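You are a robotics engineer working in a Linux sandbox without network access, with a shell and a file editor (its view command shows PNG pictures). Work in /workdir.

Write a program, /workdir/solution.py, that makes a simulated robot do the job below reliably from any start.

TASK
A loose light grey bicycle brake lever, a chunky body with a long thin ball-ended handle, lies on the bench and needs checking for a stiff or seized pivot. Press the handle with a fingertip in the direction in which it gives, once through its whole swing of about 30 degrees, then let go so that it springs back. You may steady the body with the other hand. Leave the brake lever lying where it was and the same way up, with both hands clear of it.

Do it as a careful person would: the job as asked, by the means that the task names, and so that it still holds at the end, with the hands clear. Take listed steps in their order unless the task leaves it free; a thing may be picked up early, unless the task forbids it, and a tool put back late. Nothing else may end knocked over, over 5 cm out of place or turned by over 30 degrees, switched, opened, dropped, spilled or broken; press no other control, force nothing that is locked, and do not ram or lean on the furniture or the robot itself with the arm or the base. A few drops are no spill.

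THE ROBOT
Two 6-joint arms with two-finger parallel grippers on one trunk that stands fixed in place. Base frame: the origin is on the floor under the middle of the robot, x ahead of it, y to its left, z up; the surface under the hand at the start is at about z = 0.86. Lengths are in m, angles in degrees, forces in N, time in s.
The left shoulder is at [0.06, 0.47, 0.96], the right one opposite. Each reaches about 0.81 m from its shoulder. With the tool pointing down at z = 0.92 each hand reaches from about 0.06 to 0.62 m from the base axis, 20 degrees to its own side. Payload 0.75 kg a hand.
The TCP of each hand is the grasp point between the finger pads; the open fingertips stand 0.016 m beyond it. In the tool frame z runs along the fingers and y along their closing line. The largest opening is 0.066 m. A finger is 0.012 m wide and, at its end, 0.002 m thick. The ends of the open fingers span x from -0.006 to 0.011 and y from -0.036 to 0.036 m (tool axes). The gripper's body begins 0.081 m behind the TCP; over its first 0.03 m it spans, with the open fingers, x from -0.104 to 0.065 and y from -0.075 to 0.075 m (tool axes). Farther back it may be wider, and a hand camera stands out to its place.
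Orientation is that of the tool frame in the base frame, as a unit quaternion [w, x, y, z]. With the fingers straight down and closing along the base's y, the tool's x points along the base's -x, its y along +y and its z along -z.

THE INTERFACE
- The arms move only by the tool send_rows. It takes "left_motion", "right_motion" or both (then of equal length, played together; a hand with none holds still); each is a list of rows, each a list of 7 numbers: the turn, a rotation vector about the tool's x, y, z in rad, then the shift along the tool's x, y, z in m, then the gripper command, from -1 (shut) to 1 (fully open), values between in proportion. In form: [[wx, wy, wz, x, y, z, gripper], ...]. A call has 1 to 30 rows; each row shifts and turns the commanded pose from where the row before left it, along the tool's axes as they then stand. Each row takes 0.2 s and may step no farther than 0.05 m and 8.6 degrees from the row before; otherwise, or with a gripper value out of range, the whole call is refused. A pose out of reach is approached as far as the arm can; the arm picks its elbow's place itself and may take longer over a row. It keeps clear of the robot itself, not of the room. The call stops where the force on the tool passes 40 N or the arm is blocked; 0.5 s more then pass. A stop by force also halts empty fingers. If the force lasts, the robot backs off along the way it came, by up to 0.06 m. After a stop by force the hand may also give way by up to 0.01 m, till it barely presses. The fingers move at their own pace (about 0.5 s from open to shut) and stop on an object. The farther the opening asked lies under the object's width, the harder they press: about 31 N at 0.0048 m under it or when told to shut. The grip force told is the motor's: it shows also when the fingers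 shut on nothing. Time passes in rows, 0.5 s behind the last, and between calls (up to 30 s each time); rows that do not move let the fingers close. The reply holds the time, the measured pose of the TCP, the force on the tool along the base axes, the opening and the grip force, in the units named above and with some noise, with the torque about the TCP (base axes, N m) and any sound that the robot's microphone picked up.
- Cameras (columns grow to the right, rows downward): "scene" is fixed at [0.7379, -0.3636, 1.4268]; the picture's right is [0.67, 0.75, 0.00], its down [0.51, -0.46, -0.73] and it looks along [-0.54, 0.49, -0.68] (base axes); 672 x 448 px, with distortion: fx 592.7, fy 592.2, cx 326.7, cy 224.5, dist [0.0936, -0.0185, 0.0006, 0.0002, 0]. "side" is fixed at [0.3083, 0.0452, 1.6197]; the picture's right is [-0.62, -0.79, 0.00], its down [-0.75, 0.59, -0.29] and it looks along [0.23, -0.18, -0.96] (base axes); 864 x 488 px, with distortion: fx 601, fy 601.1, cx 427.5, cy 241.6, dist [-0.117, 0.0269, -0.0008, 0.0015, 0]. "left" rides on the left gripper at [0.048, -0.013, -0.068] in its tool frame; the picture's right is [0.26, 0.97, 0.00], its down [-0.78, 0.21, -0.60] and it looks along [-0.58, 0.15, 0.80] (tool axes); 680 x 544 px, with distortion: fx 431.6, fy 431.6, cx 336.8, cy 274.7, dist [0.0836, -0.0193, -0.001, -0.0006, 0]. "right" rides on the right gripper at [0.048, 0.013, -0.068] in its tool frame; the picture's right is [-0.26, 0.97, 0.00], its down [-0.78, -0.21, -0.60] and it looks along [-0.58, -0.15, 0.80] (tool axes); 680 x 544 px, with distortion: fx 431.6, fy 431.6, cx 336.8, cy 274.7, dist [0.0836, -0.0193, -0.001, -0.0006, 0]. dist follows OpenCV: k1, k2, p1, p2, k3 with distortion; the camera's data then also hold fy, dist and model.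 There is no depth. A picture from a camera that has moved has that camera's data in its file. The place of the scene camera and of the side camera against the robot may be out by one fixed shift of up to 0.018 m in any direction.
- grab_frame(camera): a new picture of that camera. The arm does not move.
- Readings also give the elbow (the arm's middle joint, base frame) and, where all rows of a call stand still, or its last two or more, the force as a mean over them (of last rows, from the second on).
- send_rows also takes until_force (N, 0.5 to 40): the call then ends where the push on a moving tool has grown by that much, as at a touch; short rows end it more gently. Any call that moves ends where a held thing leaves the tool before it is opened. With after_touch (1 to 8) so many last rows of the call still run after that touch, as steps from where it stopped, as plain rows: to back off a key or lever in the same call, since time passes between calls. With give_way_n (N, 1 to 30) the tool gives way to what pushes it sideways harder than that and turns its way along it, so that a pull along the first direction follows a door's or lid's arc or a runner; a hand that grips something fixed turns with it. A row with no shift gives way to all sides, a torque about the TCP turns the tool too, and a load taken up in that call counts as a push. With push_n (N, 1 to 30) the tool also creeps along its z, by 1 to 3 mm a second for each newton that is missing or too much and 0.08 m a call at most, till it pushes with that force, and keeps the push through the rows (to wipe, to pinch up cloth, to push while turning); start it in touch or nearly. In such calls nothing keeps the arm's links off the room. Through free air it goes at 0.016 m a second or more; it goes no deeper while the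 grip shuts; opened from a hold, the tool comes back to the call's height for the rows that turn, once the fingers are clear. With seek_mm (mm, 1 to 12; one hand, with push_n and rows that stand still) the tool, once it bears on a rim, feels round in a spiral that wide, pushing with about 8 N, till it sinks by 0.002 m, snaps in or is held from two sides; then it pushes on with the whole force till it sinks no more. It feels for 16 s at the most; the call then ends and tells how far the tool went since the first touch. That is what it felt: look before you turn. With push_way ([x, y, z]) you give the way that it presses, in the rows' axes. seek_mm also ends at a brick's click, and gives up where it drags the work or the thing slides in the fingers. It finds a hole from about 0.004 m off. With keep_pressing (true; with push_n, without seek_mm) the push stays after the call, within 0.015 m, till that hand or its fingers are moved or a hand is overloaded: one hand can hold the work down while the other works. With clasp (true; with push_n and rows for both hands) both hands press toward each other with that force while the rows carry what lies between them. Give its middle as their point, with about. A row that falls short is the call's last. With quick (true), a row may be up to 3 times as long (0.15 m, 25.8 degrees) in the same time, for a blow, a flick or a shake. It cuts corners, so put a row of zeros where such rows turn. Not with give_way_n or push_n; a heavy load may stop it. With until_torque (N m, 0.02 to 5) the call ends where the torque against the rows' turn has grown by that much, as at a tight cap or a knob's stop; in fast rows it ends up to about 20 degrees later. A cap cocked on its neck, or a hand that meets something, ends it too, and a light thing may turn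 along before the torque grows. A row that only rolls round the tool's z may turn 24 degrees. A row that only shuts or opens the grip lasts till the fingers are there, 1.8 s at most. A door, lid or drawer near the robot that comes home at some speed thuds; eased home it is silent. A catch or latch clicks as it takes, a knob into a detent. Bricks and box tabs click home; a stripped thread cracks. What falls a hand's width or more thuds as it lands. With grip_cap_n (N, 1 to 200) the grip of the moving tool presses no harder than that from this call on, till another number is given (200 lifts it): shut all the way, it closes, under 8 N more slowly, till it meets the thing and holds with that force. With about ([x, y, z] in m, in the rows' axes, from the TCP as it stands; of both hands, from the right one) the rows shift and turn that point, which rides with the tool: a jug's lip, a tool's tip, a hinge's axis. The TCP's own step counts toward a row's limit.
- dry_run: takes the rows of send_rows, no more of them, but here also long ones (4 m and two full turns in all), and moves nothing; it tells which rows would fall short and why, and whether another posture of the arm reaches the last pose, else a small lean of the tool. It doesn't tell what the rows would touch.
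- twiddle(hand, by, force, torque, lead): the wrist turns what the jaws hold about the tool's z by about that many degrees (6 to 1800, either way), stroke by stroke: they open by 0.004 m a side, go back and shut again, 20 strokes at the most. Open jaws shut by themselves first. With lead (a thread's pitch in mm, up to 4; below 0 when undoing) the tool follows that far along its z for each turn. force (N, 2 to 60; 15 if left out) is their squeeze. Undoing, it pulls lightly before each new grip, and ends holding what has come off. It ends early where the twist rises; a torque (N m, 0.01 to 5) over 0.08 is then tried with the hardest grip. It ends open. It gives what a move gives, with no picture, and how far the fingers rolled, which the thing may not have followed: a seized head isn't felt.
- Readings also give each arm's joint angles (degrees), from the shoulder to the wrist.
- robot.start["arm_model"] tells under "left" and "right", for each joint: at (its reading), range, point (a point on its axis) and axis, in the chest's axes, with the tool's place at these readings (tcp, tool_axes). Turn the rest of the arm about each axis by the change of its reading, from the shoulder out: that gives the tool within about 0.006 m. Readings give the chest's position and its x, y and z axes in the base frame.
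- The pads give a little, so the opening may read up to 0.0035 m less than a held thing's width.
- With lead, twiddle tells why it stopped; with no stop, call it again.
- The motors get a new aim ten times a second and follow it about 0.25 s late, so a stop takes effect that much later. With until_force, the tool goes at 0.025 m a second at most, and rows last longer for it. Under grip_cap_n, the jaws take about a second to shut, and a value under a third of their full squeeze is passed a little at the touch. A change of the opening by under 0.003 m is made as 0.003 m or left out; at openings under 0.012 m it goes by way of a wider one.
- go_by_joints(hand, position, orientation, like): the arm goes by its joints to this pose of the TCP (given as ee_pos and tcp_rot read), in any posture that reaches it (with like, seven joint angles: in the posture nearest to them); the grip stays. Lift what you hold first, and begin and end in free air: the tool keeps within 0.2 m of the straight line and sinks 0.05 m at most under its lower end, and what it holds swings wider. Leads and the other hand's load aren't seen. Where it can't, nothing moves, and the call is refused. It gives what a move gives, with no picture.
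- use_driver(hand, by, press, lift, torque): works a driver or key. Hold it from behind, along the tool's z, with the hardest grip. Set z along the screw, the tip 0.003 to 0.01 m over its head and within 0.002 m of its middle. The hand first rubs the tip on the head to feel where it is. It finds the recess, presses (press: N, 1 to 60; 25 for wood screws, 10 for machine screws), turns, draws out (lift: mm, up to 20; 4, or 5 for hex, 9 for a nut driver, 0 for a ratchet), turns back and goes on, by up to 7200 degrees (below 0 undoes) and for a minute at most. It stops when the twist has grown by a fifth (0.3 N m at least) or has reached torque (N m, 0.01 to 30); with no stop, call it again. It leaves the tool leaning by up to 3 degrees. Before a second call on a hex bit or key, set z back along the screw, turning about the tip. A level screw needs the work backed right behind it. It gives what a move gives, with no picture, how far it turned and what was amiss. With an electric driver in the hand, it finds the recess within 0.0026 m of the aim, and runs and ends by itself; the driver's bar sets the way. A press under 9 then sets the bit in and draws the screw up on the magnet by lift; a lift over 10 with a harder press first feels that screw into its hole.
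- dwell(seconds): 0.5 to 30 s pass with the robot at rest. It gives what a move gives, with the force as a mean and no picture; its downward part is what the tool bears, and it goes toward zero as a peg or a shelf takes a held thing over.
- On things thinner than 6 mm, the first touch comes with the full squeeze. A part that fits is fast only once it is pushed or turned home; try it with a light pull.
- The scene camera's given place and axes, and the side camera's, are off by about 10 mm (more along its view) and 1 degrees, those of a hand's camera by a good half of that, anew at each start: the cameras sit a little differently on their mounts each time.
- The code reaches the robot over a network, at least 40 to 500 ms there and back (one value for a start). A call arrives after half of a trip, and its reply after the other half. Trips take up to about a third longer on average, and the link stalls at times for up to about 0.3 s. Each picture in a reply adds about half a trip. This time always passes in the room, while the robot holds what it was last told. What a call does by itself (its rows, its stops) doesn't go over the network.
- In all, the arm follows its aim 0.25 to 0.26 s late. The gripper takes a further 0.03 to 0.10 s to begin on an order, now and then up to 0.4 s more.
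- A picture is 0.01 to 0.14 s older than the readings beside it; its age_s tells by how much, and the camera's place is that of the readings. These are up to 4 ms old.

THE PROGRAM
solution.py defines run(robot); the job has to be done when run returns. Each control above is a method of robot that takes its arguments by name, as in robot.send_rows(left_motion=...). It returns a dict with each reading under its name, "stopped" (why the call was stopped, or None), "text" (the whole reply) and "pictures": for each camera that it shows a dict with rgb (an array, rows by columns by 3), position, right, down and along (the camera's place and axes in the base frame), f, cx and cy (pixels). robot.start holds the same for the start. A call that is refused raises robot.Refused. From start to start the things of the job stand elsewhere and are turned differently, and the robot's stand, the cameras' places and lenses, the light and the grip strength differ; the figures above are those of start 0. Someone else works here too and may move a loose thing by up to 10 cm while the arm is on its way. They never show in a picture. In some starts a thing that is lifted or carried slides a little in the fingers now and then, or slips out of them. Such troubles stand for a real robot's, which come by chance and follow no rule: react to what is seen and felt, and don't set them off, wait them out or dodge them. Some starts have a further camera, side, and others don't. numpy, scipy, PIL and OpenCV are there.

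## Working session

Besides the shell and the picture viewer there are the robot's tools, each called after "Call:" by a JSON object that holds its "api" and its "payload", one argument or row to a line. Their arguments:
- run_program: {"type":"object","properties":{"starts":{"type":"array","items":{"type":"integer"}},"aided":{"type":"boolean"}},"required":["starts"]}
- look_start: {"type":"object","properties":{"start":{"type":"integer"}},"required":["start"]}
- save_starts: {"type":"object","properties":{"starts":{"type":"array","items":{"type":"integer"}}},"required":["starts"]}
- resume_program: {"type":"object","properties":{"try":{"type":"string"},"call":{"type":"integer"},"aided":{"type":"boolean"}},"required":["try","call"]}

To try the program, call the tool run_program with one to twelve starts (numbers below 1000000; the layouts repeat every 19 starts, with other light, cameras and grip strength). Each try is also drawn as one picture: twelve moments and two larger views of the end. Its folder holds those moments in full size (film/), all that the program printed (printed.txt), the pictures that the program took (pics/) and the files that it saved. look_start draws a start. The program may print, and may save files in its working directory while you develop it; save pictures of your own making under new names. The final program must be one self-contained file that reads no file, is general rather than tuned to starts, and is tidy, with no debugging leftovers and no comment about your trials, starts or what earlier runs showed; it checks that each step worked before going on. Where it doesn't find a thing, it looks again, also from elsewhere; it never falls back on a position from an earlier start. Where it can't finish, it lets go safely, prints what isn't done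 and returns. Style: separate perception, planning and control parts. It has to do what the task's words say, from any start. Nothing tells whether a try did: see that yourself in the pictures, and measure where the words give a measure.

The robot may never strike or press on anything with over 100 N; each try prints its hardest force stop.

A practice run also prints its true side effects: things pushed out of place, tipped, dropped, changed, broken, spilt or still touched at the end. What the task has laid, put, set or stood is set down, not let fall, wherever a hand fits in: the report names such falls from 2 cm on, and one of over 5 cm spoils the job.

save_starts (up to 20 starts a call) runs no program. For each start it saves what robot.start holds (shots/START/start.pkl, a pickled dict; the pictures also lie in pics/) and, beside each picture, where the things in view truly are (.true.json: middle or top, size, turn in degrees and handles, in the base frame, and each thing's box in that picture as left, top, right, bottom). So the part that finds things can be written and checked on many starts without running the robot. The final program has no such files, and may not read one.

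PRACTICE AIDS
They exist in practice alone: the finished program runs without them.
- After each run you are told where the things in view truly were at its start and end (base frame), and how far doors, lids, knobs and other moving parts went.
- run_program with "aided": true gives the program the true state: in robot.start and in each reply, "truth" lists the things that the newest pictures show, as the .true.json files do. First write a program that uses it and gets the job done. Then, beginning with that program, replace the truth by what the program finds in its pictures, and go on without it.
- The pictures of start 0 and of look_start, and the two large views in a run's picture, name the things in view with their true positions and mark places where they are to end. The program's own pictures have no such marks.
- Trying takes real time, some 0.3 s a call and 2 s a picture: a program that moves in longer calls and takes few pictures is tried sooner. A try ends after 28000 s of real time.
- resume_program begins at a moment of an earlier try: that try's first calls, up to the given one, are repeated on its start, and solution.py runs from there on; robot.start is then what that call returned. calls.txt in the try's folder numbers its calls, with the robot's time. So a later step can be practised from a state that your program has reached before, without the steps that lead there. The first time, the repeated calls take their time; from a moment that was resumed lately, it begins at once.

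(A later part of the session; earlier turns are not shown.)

```bash
cd /workdir/work; ls; cat mk.sh; cat p0_head.py; cat p2_plan.py
```

```text
clr.py
dbg.py
e2.py
exp_common.py
exp_half.py
fitf.py
fitm.py
geo.py
jp.py
jp2.py
jp3.py
kfit.py
lib.py
mk.sh
model.pkl
o1.py
old_p0.py
old_p1.py
p0_head.py
p1_perc.py
p2_plan.py
p3_ctrl.py
p4_job.py
sfm.pkl
sfm.py
sheet.py
sheet_scene.png
sheet_side.png
t1.py
tplan.py
wid.py
x1.py
x2.py
x3.py
x4.py
x5.py
x6.py
x_ctrl.py
z.png
#!/bin/bash
cd /workdir/work
cat p0_head.py p1_perc.py p2_plan.py p3_ctrl.py p4_job.py > lib.py
if [ "$1" = final ]; then cp lib.py ../solution.py; else cat lib.py dbg.py > ../solution.py; fi
python3 -c "import ast;ast.parse(open('/workdir/solution.py').read())" && python3 -m pyflakes lib.py 2>/dev/null; wc -l lib.py
"""Check the pivot of a loose brake lever: steady its body, press its handle once, let go.

Parts: geometry and models, perception, planning, control, and the job itself.
Lengths are in metres and angles in degrees unless a name says otherwise.
"""
from contextlib import suppress
from dataclasses import dataclass, replace

import cv2
import numpy as np
from scipy.spatial.transform import Rotation

# ----------------------------------------------------------------------------
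# Geometry and models
# ----------------------------------------------------------------------------

BENCH_Z = 0.86
UP = np.array([0.0, 0.0, 1.0])
FULL_OPENING = 0.066
SWING = 30.0


class Trouble(Exception):
    """A step of the job did not work."""


def rotation(vector):
    return cv2.Rodrigues(np.radians(vector, dtype=float))[0]


def rotation_vector(matrix):
    return Rotation.from_matrix(matrix).as_rotvec(degrees=True)


def about_z(angle):
    return rotation(UP * angle)


def unit(vector):
    return np.asarray(vector, float) / np.linalg.norm(vector)


def wrapped(angle):
    return (angle + 180.0) % 360.0 - 180.0


def bearing(vector):
    return np.degrees(np.arctan2(vector[1], vector[0]))


@dataclass(frozen=True)
class Pose:
    p: np.ndarray
    R: np.ndarray

    def __matmul__(self, other):
        return Pose(self.p + self.R @ other.p, self.R @ other.R)

    def inverse(self):
        return Pose(-self.R.T @ self.p, self.R.T)

    def apply(self, points):
        return np.asarray(points) @ self.R.T + self.p

    def shifted(self, shift):
        return Pose(self.p + shift, self.R)

    def backed(self, distance):
        return self.shifted(-distance * self.R[:, 2])


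def framed(position, axes):
    """The pose with that origin and those three axes."""
    return Pose(np.array(position, float), Rotation.from_matrix(np.transpose(axes)).as_matrix())


def ring(centre, axis, radius):
    axis = unit(axis)
    u = unit(np.cross(axis, UP if abs(axis[2]) < 0.9 else (1, 0, 0)))
    t = np.linspace(0, 2 * np.pi, 16, endpoint=False)[:, None]
    return np.asarray(centre) + radius * (np.cos(t) * u + np.sin(t) * np.cross(axis, u))


def cylinder(a, b, radius):
    axis = np.subtract(b, a)
    return np.vstack([ring(a, axis, radius), ring(b, axis, radius)])


def prism(outline, low, high):
    return np.array([(x, y, z) for z in (low, high) for x, y in outline])


# The lever as convex pieces, in millimetres. Its frame has the origin on the bench
# under the pivot, x from the clamp tube toward the tip of the plate's wing and z up.
# The handle gives clockwise as seen from above, away from the wing.
PLATE = np.array([(-35.7, 10.6), (-34.4, 1.6), (-22.0, -8.3), (-14.3, -12.0), (-6.7, -11.5),
                  (1.5, 12.8), (8.1, 19.2), (30.5, 19.5), (40.3, 22.9), (45.2, 31.9),
                  (39.6, 43.1), (26.9, 50.5), (14.4, 53.9), (3.4, 54.1), (-12.2, 49.6),
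                  (-20.5, 44.6), (-28.3, 32.8)])
HANDLE_ROOT = np.array([(-19.6, 2.4), (-14.1, 14.2), (-1.7, 14.2), (22.2, 2.2), (34.3, -6.9),
                        (29.7, -16.4), (19.6, -17.0), (5.2, -13.6), (-14.9, -5.1)])
ROD_START, ROD_END = np.array([27.4, -9.7, 34.1]), np.array([127.0, -76.1, 54.4])
ROD_WAY = unit(ROD_END - ROD_START)
BODY = [piece / 1000 for piece in (
    prism(PLATE[[0, 1, 2, 3, 4, 5, 6, 14, 15, 16]], 22.9, 28.6),
    prism(PLATE[6:15], 22.9, 28.6),
    cylinder((-29.9, 37.7, 13.7), (-35.6, 1.1, 13.9), 12.2),
    cylinder((23.6, 37.2, 0.5), (23.6, 37.2, 31.9), 7.6),
    cylinder((0, 0, 0.5), (0, 0, 24), 5.6),
    cylinder((27.4, 45.8, 30.1), (39.8, 40.2, 39.8), 3.9),
    cylinder((37.7, 40.1, 37.2), (44.7, 26.6, 40.4), 2.9),
    cylinder((44.5, 25.9, 38.8), (44.5, 25.9, 43.3), 3.8))]
HANDLE = [piece / 1000 for piece in (
    prism(HANDLE_ROOT, 29.9, 35.5),
    cylinder(ROD_START, ROD_END - 34 * ROD_WAY, 4.5),
    cylinder(ROD_END - 34 * ROD_WAY, ROD_END - 19 * ROD_WAY, 6.7),
    np.vstack([cylinder(ROD_END - 19 * ROD_WAY, ROD_END - 3.3 * ROD_WAY, 9.6),
               ring(ROD_END, ROD_WAY, 6.0)]))]
LEVER_MIDDLE = np.array([0.03, 0.0, 0.03])
FINGERTIP = np.array([0.0054, 0.0, 0.0154])


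def lever_pieces(swing):
    turn = about_z(-swing)
    return BODY + [piece @ turn.T for piece in HANDLE]


def finger_pieces(opening, length=0.04):
    """Both fingers in the tool frame, from their tips back by that length."""
    tip = np.array([(x, y, 15.4) for x in (0.5, 10.3) for y in (-0.5, 1.1)]) / 1000
    back = np.array([(x, y, -24.0) for x in (-12.7, 18.6) for y in (2.8, 17.0)]) / 1000
    finger = np.vstack([tip, tip + (back - tip) * length / 0.0394]) + (0, opening / 2, 0)
    return [finger, finger * (1, -1, 1)]


@dataclass(frozen=True)
class Lever:
    """Where the lever lies, and how far its handle is pressed."""
    place: np.ndarray
    yaw: float
    swing: float = 0.0

    @property
    def pose(self):
        return Pose(self.place, about_z(self.yaw))

    def is_near(self, other, distance, angle):
        return (np.linalg.norm((self.place - other.place)[:2]) < distance
                and abs(wrapped(self.yaw - other.yaw)) < angle)


class Arm:
    """The kinematics of one arm, from the model that the robot gives of itself."""
    JOINTS = [0, 1, 3, 4, 5, 6]
    ELBOW = 2

    def __init__(self, model, chest):
        self.start = np.array(model["at"])[self.JOINTS]
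        self.limits = np.array(model["range"])[self.JOINTS].T
        self.axes = [chest.R @ unit(model["axis"][joint]) for joint in self.JOINTS]
        self.points = chest.apply(model["point"])[self.JOINTS]
        self.tool = chest @ framed(model["tcp"], model["tool_axes"])
        self.shoulder, self.wrist = self.points[1], self.tool.inverse().apply(self.points[4])

    def forward(self, angles):
        """The tool's pose, and its shift and turn for each degree of each joint."""
        link, joints = Pose(np.zeros(3), np.eye(3)), []
        for axis, point, change in zip(self.axes, self.points, angles - self.start):
            joints.append((link.R @ axis, link.apply(point)))
            turn = rotation(axis * change)
            link = link @ Pose(point - turn @ point, turn)
        tool = link @ self.tool
        axes, points = np.array(joints).transpose(1, 0, 2)
        return tool, np.hstack([np.radians(np.cross(axes, tool.p - points)), axes]).T

    def inverse(self, pose, angles):
        """The joint angles for a pose, sought from these angles on."""
        for _ in range(40):
            tool, jacobian = self.forward(angles)
            miss = [*(pose.p - tool.p), *rotation_vector(pose.R @ tool.R.T)]
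            change = np.linalg.lstsq(jacobian, miss, rcond=None)[0]
            angles = angles + change * 12 / max(abs(change).max(), 12)
            angles[self.ELBOW] = max(angles[self.ELBOW], 15)
            if abs(change).max() < 0.005:
                break
        return angles

    def posture(self, pose):
        return wrapped(self.inverse(pose, self.start))

    def stretch(self, pose):
        """How far the wrist is from the shoulder."""
        return np.linalg.norm(pose.apply(self.wrist) - self.shoulder)

    def reaches(self, pose, stretch):
        if self.stretch(pose) > stretch:
            return False
        angles = self.posture(pose)
        return (angles > self.limits[0] + 8).all() and (angles < self.limits[1] - 8).all()


# ----------------------------------------------------------------------------
# Planning
# ----------------------------------------------------------------------------

WORK_AREA, WORK_EXTENT = np.array([0.48, 0.03, BENCH_Z]), 0.35
SEARCH_SPOTS = [WORK_AREA + (x, y, 0) for x in (0.0, -0.12, 0.1) for y in (0.0, 0.15, -0.15)]

# Toward full stretch the joints' friction reads as a large force, which would stop the arm.
EASY_STRETCH, FULL_STRETCH, PUSHING_STRETCH = 0.55, 0.57, 0.48


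def tool_pose(place, heading, lean, x_way, point=FINGERTIP):
    """The tool with that point of it at a place, leaning from the vertical toward a heading."""
    z = about_z(heading) @ rotation((0, -lean, 0)) @ -UP
    y = unit(np.cross(z, x_way))
    axes = np.column_stack([np.cross(y, z), y, z])
    return Pose(np.asarray(place) - axes @ point, axes)


def way(heading):
    return about_z(heading)[:, 0]


@dataclass(frozen=True, eq=False)
class Grip:
    """A hold of the left hand on the body, in the lever's frame."""
    pose: Pose
    opening: float
    width: float
    leeway: tuple


# Only the grip across the plate bears the spring. Those on the ends of the clamp tube reach farther.
PLATE_GRIP = Grip(tool_pose((-0.0114, 0.0174, 0.010), 12, 32, way(12)), FULL_OPENING, 0.055, (0.002, 0.003, 0.005))
GRIPS = (PLATE_GRIP,
         Grip(tool_pose((-0.033, 0.0196, 0.009), -9, 34, way(-9)), 0.060, 0.0375, (0.004, 0.005, 0.005)),
         Grip(tool_pose((-0.033, 0.0196, 0.013), -32, 38, way(-9)), 0.054, 0.0385, (0.004, 0.004, 0.004)))

# The right hand straddles the handle's thick end, and the pad of its far fingertip does the pressing.
PRESS_OPENING = 0.042
PRESS_SPOT = (ROD_END - 28 * ROD_WAY) / 1000
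PRESS_POSE = tool_pose(PRESS_SPOT, 80, 31, -ROD_WAY, point=(FINGERTIP[0], PRESS_OPENING / 2 - 0.0058, 0.0))
PRESS_LEEWAY = (0.004, 0.005, 0.004)
CLEAR_OF_HANDLE = -6.0
STROKE = SWING + 8
RUN_IN = 0.028

REST = {"left": tool_pose((0.33, 0.24, 1.02), 0, 30, way(0)),
        "right": tool_pose((0.35, -0.27, 1.02), 55, 25, way(125))}


def finger_at(swing):
    """The pressing hand in the lever's frame, with the handle at that swing."""
    return Pose(np.zeros(3), about_z(-swing)) @ PRESS_POSE


def push_way(lever, swing):
    """Square to the handle and a little downward, which keeps the lever on the bench."""
    return unit(way(lever.yaw - swing + bearing(ROD_WAY) - 90) - 0.2 * UP)


def within_reach(arm, pose):
    """A pose in free air, drawn in toward the shoulder till the arm gets there easily."""
    while arm.stretch(pose) > EASY_STRETCH:
        pose = pose.shifted(-0.003 * way(bearing(pose.p - arm.shoulder)))
    return pose


def view_pose(arm, spot):
    """The left hand's camera over a spot on the bench."""
    heading = bearing(spot - arm.shoulder) + 28
    return within_reach(arm, tool_pose((*spot[:2], BENCH_Z + 0.125), heading, 40, way(heading)))


def standoff(arm, pose, height=0.04):
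    """Clear above the lever, from where the fingers can come in to a pose."""
    return within_reach(arm, pose.backed(RUN_IN).shifted(height * UP))


def choose_grip(arm, levers):
    """The firmest grip that the arm reaches with the lever at all of these places."""
    for stretch in (FULL_STRETCH, FULL_STRETCH + 0.02):
        for grip in GRIPS:
            if all(arm.reaches(lever.pose @ grip.pose, stretch) for lever in levers):
                return grip
    raise Trouble("the lever is out of the left hand's reach")


def choose_work_place(left, right, lever, least_x):
    """The nearest place, no closer to the robot than least_x, at which both hands can work.

    The lever is always turned a little the way its handle swings: that side has to be free
    in any case, and it makes room for the fingertip on the other.
    """
    moves = [(np.array([x, y, 0.0]), turn) for x in np.arange(0, -0.181, -0.01)
             for y in np.arange(-0.2, 0.101, 0.01) for turn in range(12, 91, 6)
             if x == 0 or lever.place[0] + x >= least_x]
    for shift, turn in sorted(moves, key=lambda move: (move[0] @ move[0]) / 0.05 ** 2 + (move[1] / 30) ** 2):
        work = Lever(lever.place + shift, lever.yaw - turn)
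        needs = ((right, finger_at(CLEAR_OF_HANDLE), EASY_STRETCH), (right, finger_at(STROKE), PUSHING_STRETCH),
                 (left, PLATE_GRIP.pose, FULL_STRETCH - 0.01))
        if (all(arm.stretch(work.pose @ pose) < stretch for arm, pose, stretch in needs)
                and all(arm.reaches(work.pose @ pose, stretch) for arm, pose, stretch in needs)):
            return work
    raise Trouble("there is no place nearby at which both hands reach the lever")


def shares(*needed_steps):
    count = max(1, int(np.ceil(max(needed_steps))))
    return np.arange(1, count + 1) / count


def straight_path(start, end, step, turn_step):
    shift, turn = end.p - start.p, rotation_vector(start.R.T @ end.R)
    return [Pose(start.p + share * shift, start.R @ rotation(share * turn))
            for share in shares(np.linalg.norm(shift) / step, np.linalg.norm(turn) / turn_step)]


def joint_path(arm, angles, end):
    change = arm.posture(end) - angles
    distance = np.linalg.norm(end.p - arm.forward(angles)[0].p)
    return [arm.forward(angles + share * change)[0] for share in shares(distance / 0.02, abs(change).max() / 6)]


def sliding_path(start, end):
    shift, turn = end.place - start.place, wrapped(end.yaw - start.yaw)
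    return [Lever(start.place + share * shift, start.yaw + share * turn)
            for share in shares(np.linalg.norm(shift) / 0.005, abs(turn) / 2)]
```

```bash
cd /workdir/work; cat p3_ctrl.py; cat p4_job.py
```

```text
# ----------------------------------------------------------------------------
# Control
# ----------------------------------------------------------------------------

# The joints are soft and have friction. TRAIL is how far each comes to rest from its command
# after its angle has risen and after it has fallen; STIFFNESS is in N m for each degree.
TRAIL = np.array([(-0.15, -0.65, -0.6, -0.15, 0.0, -0.1), (0.2, 1.8, 0.5, 0.3, 0.45, 0.25)])
TRAIL_SPREAD = np.array([0.4, 0.7, 0.7, 0.4, 0.5, 0.4])
STIFFNESS = np.array([2.9, 4.0, 2.5, 0.7, 0.7, 0.3])
NO_FORCE = np.zeros(3)


class Link:
    """The robot with its latest readings and the poses that its hands were last told."""

    def __init__(self, robot):
        self.robot, self.reply = robot, robot.start
        self.aims = self.poses()
        self.grips = {name: 1.0 for name in self.aims}

    def poses(self):
        return {name: Pose(np.array(self.reply[f"{name}_ee_pos"]),
                           Rotation.from_quat(np.roll(self.reply[f"{name}_tcp_rot"], -1)).as_matrix())
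                for name in ("left", "right")}

    def picture(self, camera):
        return self.robot.grab_frame(camera=camera)["pictures"][camera]

    def send(self, name, aims):
        """Lead one hand's command through these poses; tells whether it got to the end unstopped."""
        poses = [self.aims[name]]
        for aim in aims:
            poses += straight_path(poses[-1], aim, 0.04, 8)
        for first in range(0, len(poses) - 1, 30):
            part = poses[first:first + 31]
            steps = [before.inverse() @ after for before, after in zip(part, part[1:])]
            rows = [[*np.radians(rotation_vector(step.R)).tolist(), *step.p.tolist(), self.grips[name]]
                    for step in steps]
            self.reply = self.robot.send_rows(**{f"{name}_motion": rows})
            if self.reply["stopped"]:
                self.aims = self.poses()
                return False
            self.aims[name] = part[-1]
        return True


class Hand:
    """One arm, steered by its readings and its own camera."""

    def __init__(self, link, name, parts):
        start = link.robot.start
        self.link, self.name = link, name
        self.arm = Arm(start["arm_model"][name], framed(start["chest position"], start["chest axes"]))
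        self.eye = Eye(start["pictures"][name], self.pose, self.opening, parts)
        self.trail, self.strain = TRAIL.copy(), np.zeros(6)

    @property
    def pose(self):
        return self.link.poses()[self.name]

    @property
    def opening(self):
        return self.link.reply[f"{self.name}_width"]

    @property
    def angles(self):
        return self.arm.inverse(self.pose, np.array(self.link.reply[f"{self.name}_joint angles"])[Arm.JOINTS])

    @property
    def on_lever(self):
        return self.eye.on_lever(self.pose)

    def play(self):
        """How far friction and weight hold each joint from its command."""
        angles = self.angles
        return angles - self.arm.inverse(self.link.aims[self.name], angles) + self.strain

    def compliance(self, direction):
        """How far the tool yields along a direction for each newton."""
        levers = direction @ self.arm.forward(self.angles)[1][:3]
        return levers @ (np.degrees(levers) / STIFFNESS)

    def follow(self, path, force=NO_FORCE, learn=False):
        """Move along a path, pushing with that force; the command leads by what the joints trail."""
        angles = anchor = self.angles
        play = np.clip(self.play(), TRAIL[0] - TRAIL_SPREAD, TRAIL[1] + TRAIL_SPREAD)
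        trend, aims, strain = np.zeros(6), [], self.strain
        for pose, share in zip(path, shares(len(path))):
            angles = self.arm.inverse(pose, angles)
            moved = abs(angles - anchor) > 0.1
            trend, anchor = np.where(moved, angles - anchor, trend), np.where(moved, angles, anchor)
            play = np.select([trend > 0, trend < 0], self.trail, play)
            needed = np.degrees(force @ self.arm.forward(angles)[1][:3]) / STIFFNESS
            self.strain = strain + share * (needed - strain)
            aims.append(self.arm.forward(angles - play + self.strain)[0])
        if not self.link.send(self.name, aims + aims[-1:]):
            self.strain = np.zeros(6)
            return False
        if learn:
            found = np.clip(self.play(), TRAIL - TRAIL_SPREAD, TRAIL + TRAIL_SPREAD)
            self.trail = np.where([trend > 0, trend < 0], found, self.trail)
        return True

    def move(self, goal, step=0.01, force=NO_FORCE, learn=False):
        return self.follow(straight_path(self.pose, goal, step, 5), force, learn)

    def travel(self, goal):
        """A long move through free air."""
        for _ in range(2):
            if self.follow(joint_path(self.arm, self.angles, goal)):
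                break
        if np.linalg.norm(self.pose.p - goal.p) > 0.04:
            raise Trouble(f"the {self.name} arm was held up on its way")

    def set_fingers(self, opening, rows=5):
        self.link.grips[self.name] = 2 * opening / FULL_OPENING - 1
        self.link.send(self.name, [self.link.aims[self.name]] * rows)

    def search(self, spot):
        return self.eye.search(self.link.picture(self.name), self.opening, spot)

    def look(self, doubt, guess=None):
        if not self.eye.track(self.link.picture(self.name), self.opening, guess or self.eye.lever, doubt):
            raise Trouble(f"the {self.name} hand's camera lost sight of the lever")
        return self.eye.lever

    def steer(self, pose, leeway):
        """Go to a pose in the lever's frame, to within that leeway along the tool's axes."""
        for _ in range(3):
            self.move(self.eye.reading_for(pose), learn=True)
            self.look(AT_REST)
            miss = max(abs(pose.inverse().apply(self.on_lever.p)) / leeway)
            if miss < 1:
                return
        if miss > 2:
            raise Trouble(f"the {self.name} hand did not get to its place at the lever")

    def close_in(self, pose, leeway):
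        """From further back along the fingers, come to a pose in the lever's frame."""
        self.steer(pose.backed(RUN_IN), np.multiply(leeway, (1, 1, 2)))
        self.steer(pose, leeway)

    def back_out(self):
        """Leave the lever along the fingers and then upward; tells whether the hand got clear."""
        start = self.pose
        turn, end = start.backed(RUN_IN), standoff(self.arm, start)
        return self.follow(straight_path(start, turn, 0.01, 5) + straight_path(turn, end, 0.01, 5)) or self.move(end)


# ----------------------------------------------------------------------------
# The job
# ----------------------------------------------------------------------------

MOST_SLIDE_TOWARD_EDGE = 0.08
STEADYING_FORCE, SLIDING_FORCE, MOST_PRESSING_FORCE = 6.0, 1.5, 30.0


class Stroke:
    """The right fingertip at the handle, while the left hand holds the body and watches the swing."""

    def __init__(self, left, right):
        self.left, self.right = left, right
        self.left_start, self.right_start = left.look(UNDER_LOAD), right.eye.lever
        self.force = 0.0

    @property
    def swing(self):
        return self.left.eye.lever.swing

    @property
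    def lever(self):
        """The lever in terms of the right hand's readings; it moves as the left arm yields."""
        now = self.left.eye.lever
        return Lever(self.right_start.place + (now.place - self.left_start.place) * (1, 1, 0),
                     self.right_start.yaw + now.yaw - self.left_start.yaw)

    @property
    def finger(self):
        """The swing that the fingertip's place stands for."""
        return wrapped(bearing(PRESS_POSE.p) - bearing(self.lever.pose.inverse().apply(self.right.pose.p)))

    def advance(self, angle):
        """Carry the fingertip round the pivot by that angle; tells whether the arm went unstopped."""
        start, lever = self.finger, self.lever
        path = [self.right.eye.reading_for(finger_at(start + share * angle), lever)
                for share in shares(abs(angle) / (1.5 if angle > 0 else 4))]
        direction = push_way(lever, start + angle)
        if angle < 0:
            self.force *= max(start + angle, 0) / max(start, 1)
        unstopped = self.right.follow(path, self.force * direction)
        if angle > 0 and unstopped:
            short = (path[-1].p - self.right.pose.p) @ direction
            self.force = np.clip(self.force + short / self.right.compliance(direction), 0, MOST_PRESSING_FORCE)
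        return unstopped

    def watch(self):
        """Look at the handle, which is expected where the fingertip has brought it."""
        expected = np.clip(self.finger, 0, SWING)
        self.left.look(UNDER_LOAD, replace(self.left.eye.lever, swing=(self.swing + 2 * expected) / 3))

    def press(self):
        """Press till the handle is at its stop."""
        for _ in range(16):
            before = self.swing
            unstopped = self.advance(np.clip(1.5 * (SWING - before) + 1.5, 3, 8) - min(self.finger, 0))
            self.watch()
            stalled = self.swing - before < 0.5
            if self.swing > SWING - 0.3 or (stalled and self.swing > SWING - 2):
                return
            if self.finger - self.swing > 8:
                raise Trouble(f"the fingertip came off the handle at {before:.0f} degrees")
            if stalled and (not unstopped or self.force >= MOST_PRESSING_FORCE):
                break
        raise Trouble(f"the handle gave only {self.swing:.0f} degrees; its pivot seems stiff or seized")

    def let_go(self):
        """Draw the fingertip back till the spring has brought the handle home."""
        for _ in range(6):
            if self.finger < CLEAR_OF_HANDLE / 2:
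                break
            self.advance(max(CLEAR_OF_HANDLE - self.finger, -18))
            with suppress(Trouble):
                self.watch()


class Job:
    def __init__(self, robot):
        self.link = Link(robot)
        self.left = Hand(self.link, "left", (BODY_PIECES, HANDLE_PIECES))
        self.right = Hand(self.link, "right", (HANDLE_PIECES,))
        self.first_seen = self.home = self.work = self.grip = None
        self.moved = False
        self.near_lever = set()

    def overview(self):
        """The lever as a fixed camera sees it, or None."""
        for camera in ("scene", "side"):
            if camera in self.link.robot.start["pictures"]:
                lever = locate_lever(self.link.picture(camera), WORK_AREA, WORK_EXTENT)
                if lever:
                    return lever
        return None

    def likely_spots(self):
        if self.left.eye.lever:
            yield self.left.eye.lever.place
        for _ in range(2):
            lever = self.overview()
            if lever:
                self.first_seen = self.first_seen or lever
                yield lever.place
            self.left.travel(REST["left"])
        yield from SEARCH_SPOTS

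    def find(self):
        """Look for the lever with the left hand's camera, from wherever it may show."""
        for spot in self.likely_spots():
            self.left.travel(view_pose(self.left.arm, spot))
            if self.left.search(spot):
                self.first_seen = self.first_seen or self.left.eye.lever
                return self.left.eye.lever
        raise Trouble("the brake lever was not found")

    def back_off(self, hand):
        """Draw a hand back from the lever along its fingers."""
        if hand is self.left and self.grip:
            hand.set_fingers(self.grip.opening)
            self.grip = None
        if hand in self.near_lever and hand.back_out():
            self.near_lever.remove(hand)

    def take(self, grip):
        """Close the left hand on the body."""
        left = self.left
        left.set_fingers(grip.opening, rows=1)
        left.move(standoff(left.arm, left.eye.reading_for(grip.pose)), step=0.015)
        left.look(AT_REST)
        self.near_lever.add(left)
        left.close_in(grip.pose, grip.leeway)
        if not self.moved and not (self.home and self.home.is_near(left.eye.lever, 0.03, 180)):
            self.home = left.eye.lever
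        self.grip = grip
        left.set_fingers(0, rows=7)
        left.look(AT_REST)
        if not self.holds():
            raise Trouble("the left hand did not get a good hold of the body")

    def holds(self):
        return (abs(self.left.opening - self.grip.width) < 0.006
                and np.linalg.norm(self.left.on_lever.p - self.grip.pose.p) < 0.012)

    def hold(self, choose):
        """Hold the body by the grip that choose gives for the lever as it lies, looking again if need be."""
        for tries_left in (3, 2, 1, 0):
            try:
                grip = choose(self.left.eye.lever)
                if self.grip is not grip or not self.holds():
                    self.back_off(self.left)
                    self.take(grip)
                return
            except Trouble:
                self.back_off(self.left)
                if not tries_left:
                    raise
                self.find()

    def slide(self, goal, distance, angle):
        """Slide the held lever over the bench."""
        left = self.left
        self.moved = True
        for _ in range(3):
            held, start = left.on_lever, left.eye.lever
            path = sliding_path(start, replace(goal, place=np.append(goal.place[:2], self.home.place[2])))
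            left.follow([left.eye.reading_for(held, lever) for lever in path], -SLIDING_FORCE * UP)
            carried = left.eye.levelled(left.pose) @ held.inverse()
            if left.look(AT_REST, Lever(carried.p, bearing(carried.R[:, 0]))).is_near(goal, distance, angle):
                return True
        return False

    def steady_body(self):
        """Bring the lever to where both hands can work, and hold it down there."""
        def first_grip(lever):
            least_x = self.first_seen.place[0] - MOST_SLIDE_TOWARD_EDGE
            self.work = choose_work_place(self.left.arm, self.right.arm, lever, least_x)
            return choose_grip(self.left.arm, (lever, self.work))

        self.right.travel(REST["right"])
        self.find()
        self.hold(first_grip)
        if not self.slide(self.work, 0.01, 3):
            raise Trouble("the lever could not be slid within reach of both hands")
        self.hold(lambda lever: PLATE_GRIP)
        self.left.move(self.left.pose.shifted(-0.003 * UP), force=-STEADYING_FORCE * UP)
        self.left.look(AT_REST)

    def set_fingertip(self):
        """Put the right hand's far fingertip behind the handle."""
        right, pose = self.right, finger_at(CLEAR_OF_HANDLE)
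        right.set_fingers(PRESS_OPENING, rows=1)
        for tries_left in (2, 1, 0):
            right.eye.lever, right.eye.skew = self.left.eye.lever, np.zeros(3)
            try:
                right.travel(standoff(right.arm, right.eye.reading_for(pose), 0.07 - 0.015 * tries_left))
                right.look(FIRST_LOOK)
                self.near_lever.add(right)
                return right.close_in(pose, PRESS_LEEWAY)
            except Trouble:
                self.back_off(right)
                if not tries_left:
                    raise

    def press_handle(self):
        self.set_fingertip()
        stroke = Stroke(self.left, self.right)
        try:
            stroke.press()
            print(f"The handle gave {stroke.swing:.0f} degrees.")
        finally:
            stroke.let_go()
            self.back_off(self.right)
        if self.left.look(UNDER_LOAD).swing > 2.5:
            raise Trouble(f"the handle sprang back only to {stroke.swing:.0f} degrees; its pivot seems stiff")
        print("The handle sprang back.")

    def put_back(self):
        if not self.home:
            return
        left = self.left
        self.withdraw(self.right)
        for _ in range(3):
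            self.hold(lambda lever: choose_grip(left.arm, (lever, self.home)))
            self.slide(self.home, 0.004, 2)
            self.back_off(left)
            if left.look(AT_REST).is_near(self.home, 0.012, 5):
                return
        raise Trouble("the lever does not lie quite where it was")

    def withdraw(self, hand):
        self.back_off(hand)
        if np.linalg.norm(hand.pose.p - REST[hand.name].p) > 0.04:
            hand.travel(REST[hand.name])


def run(robot):
    job = Job(robot)

    def attempt(what, step, *arguments):
        try:
            step(*arguments)
        except (Trouble, robot.Refused) as trouble:
            print(f"Not done: {what}: {trouble}")
            return False
        return True

    if attempt("checking the handle", job.steady_body):
        attempt("checking the handle", job.press_handle)
    attempt("putting the lever back", job.put_back)
    for hand in (job.right, job.left):
        attempt(f"taking the {hand.name} hand clear", job.withdraw, hand)
```

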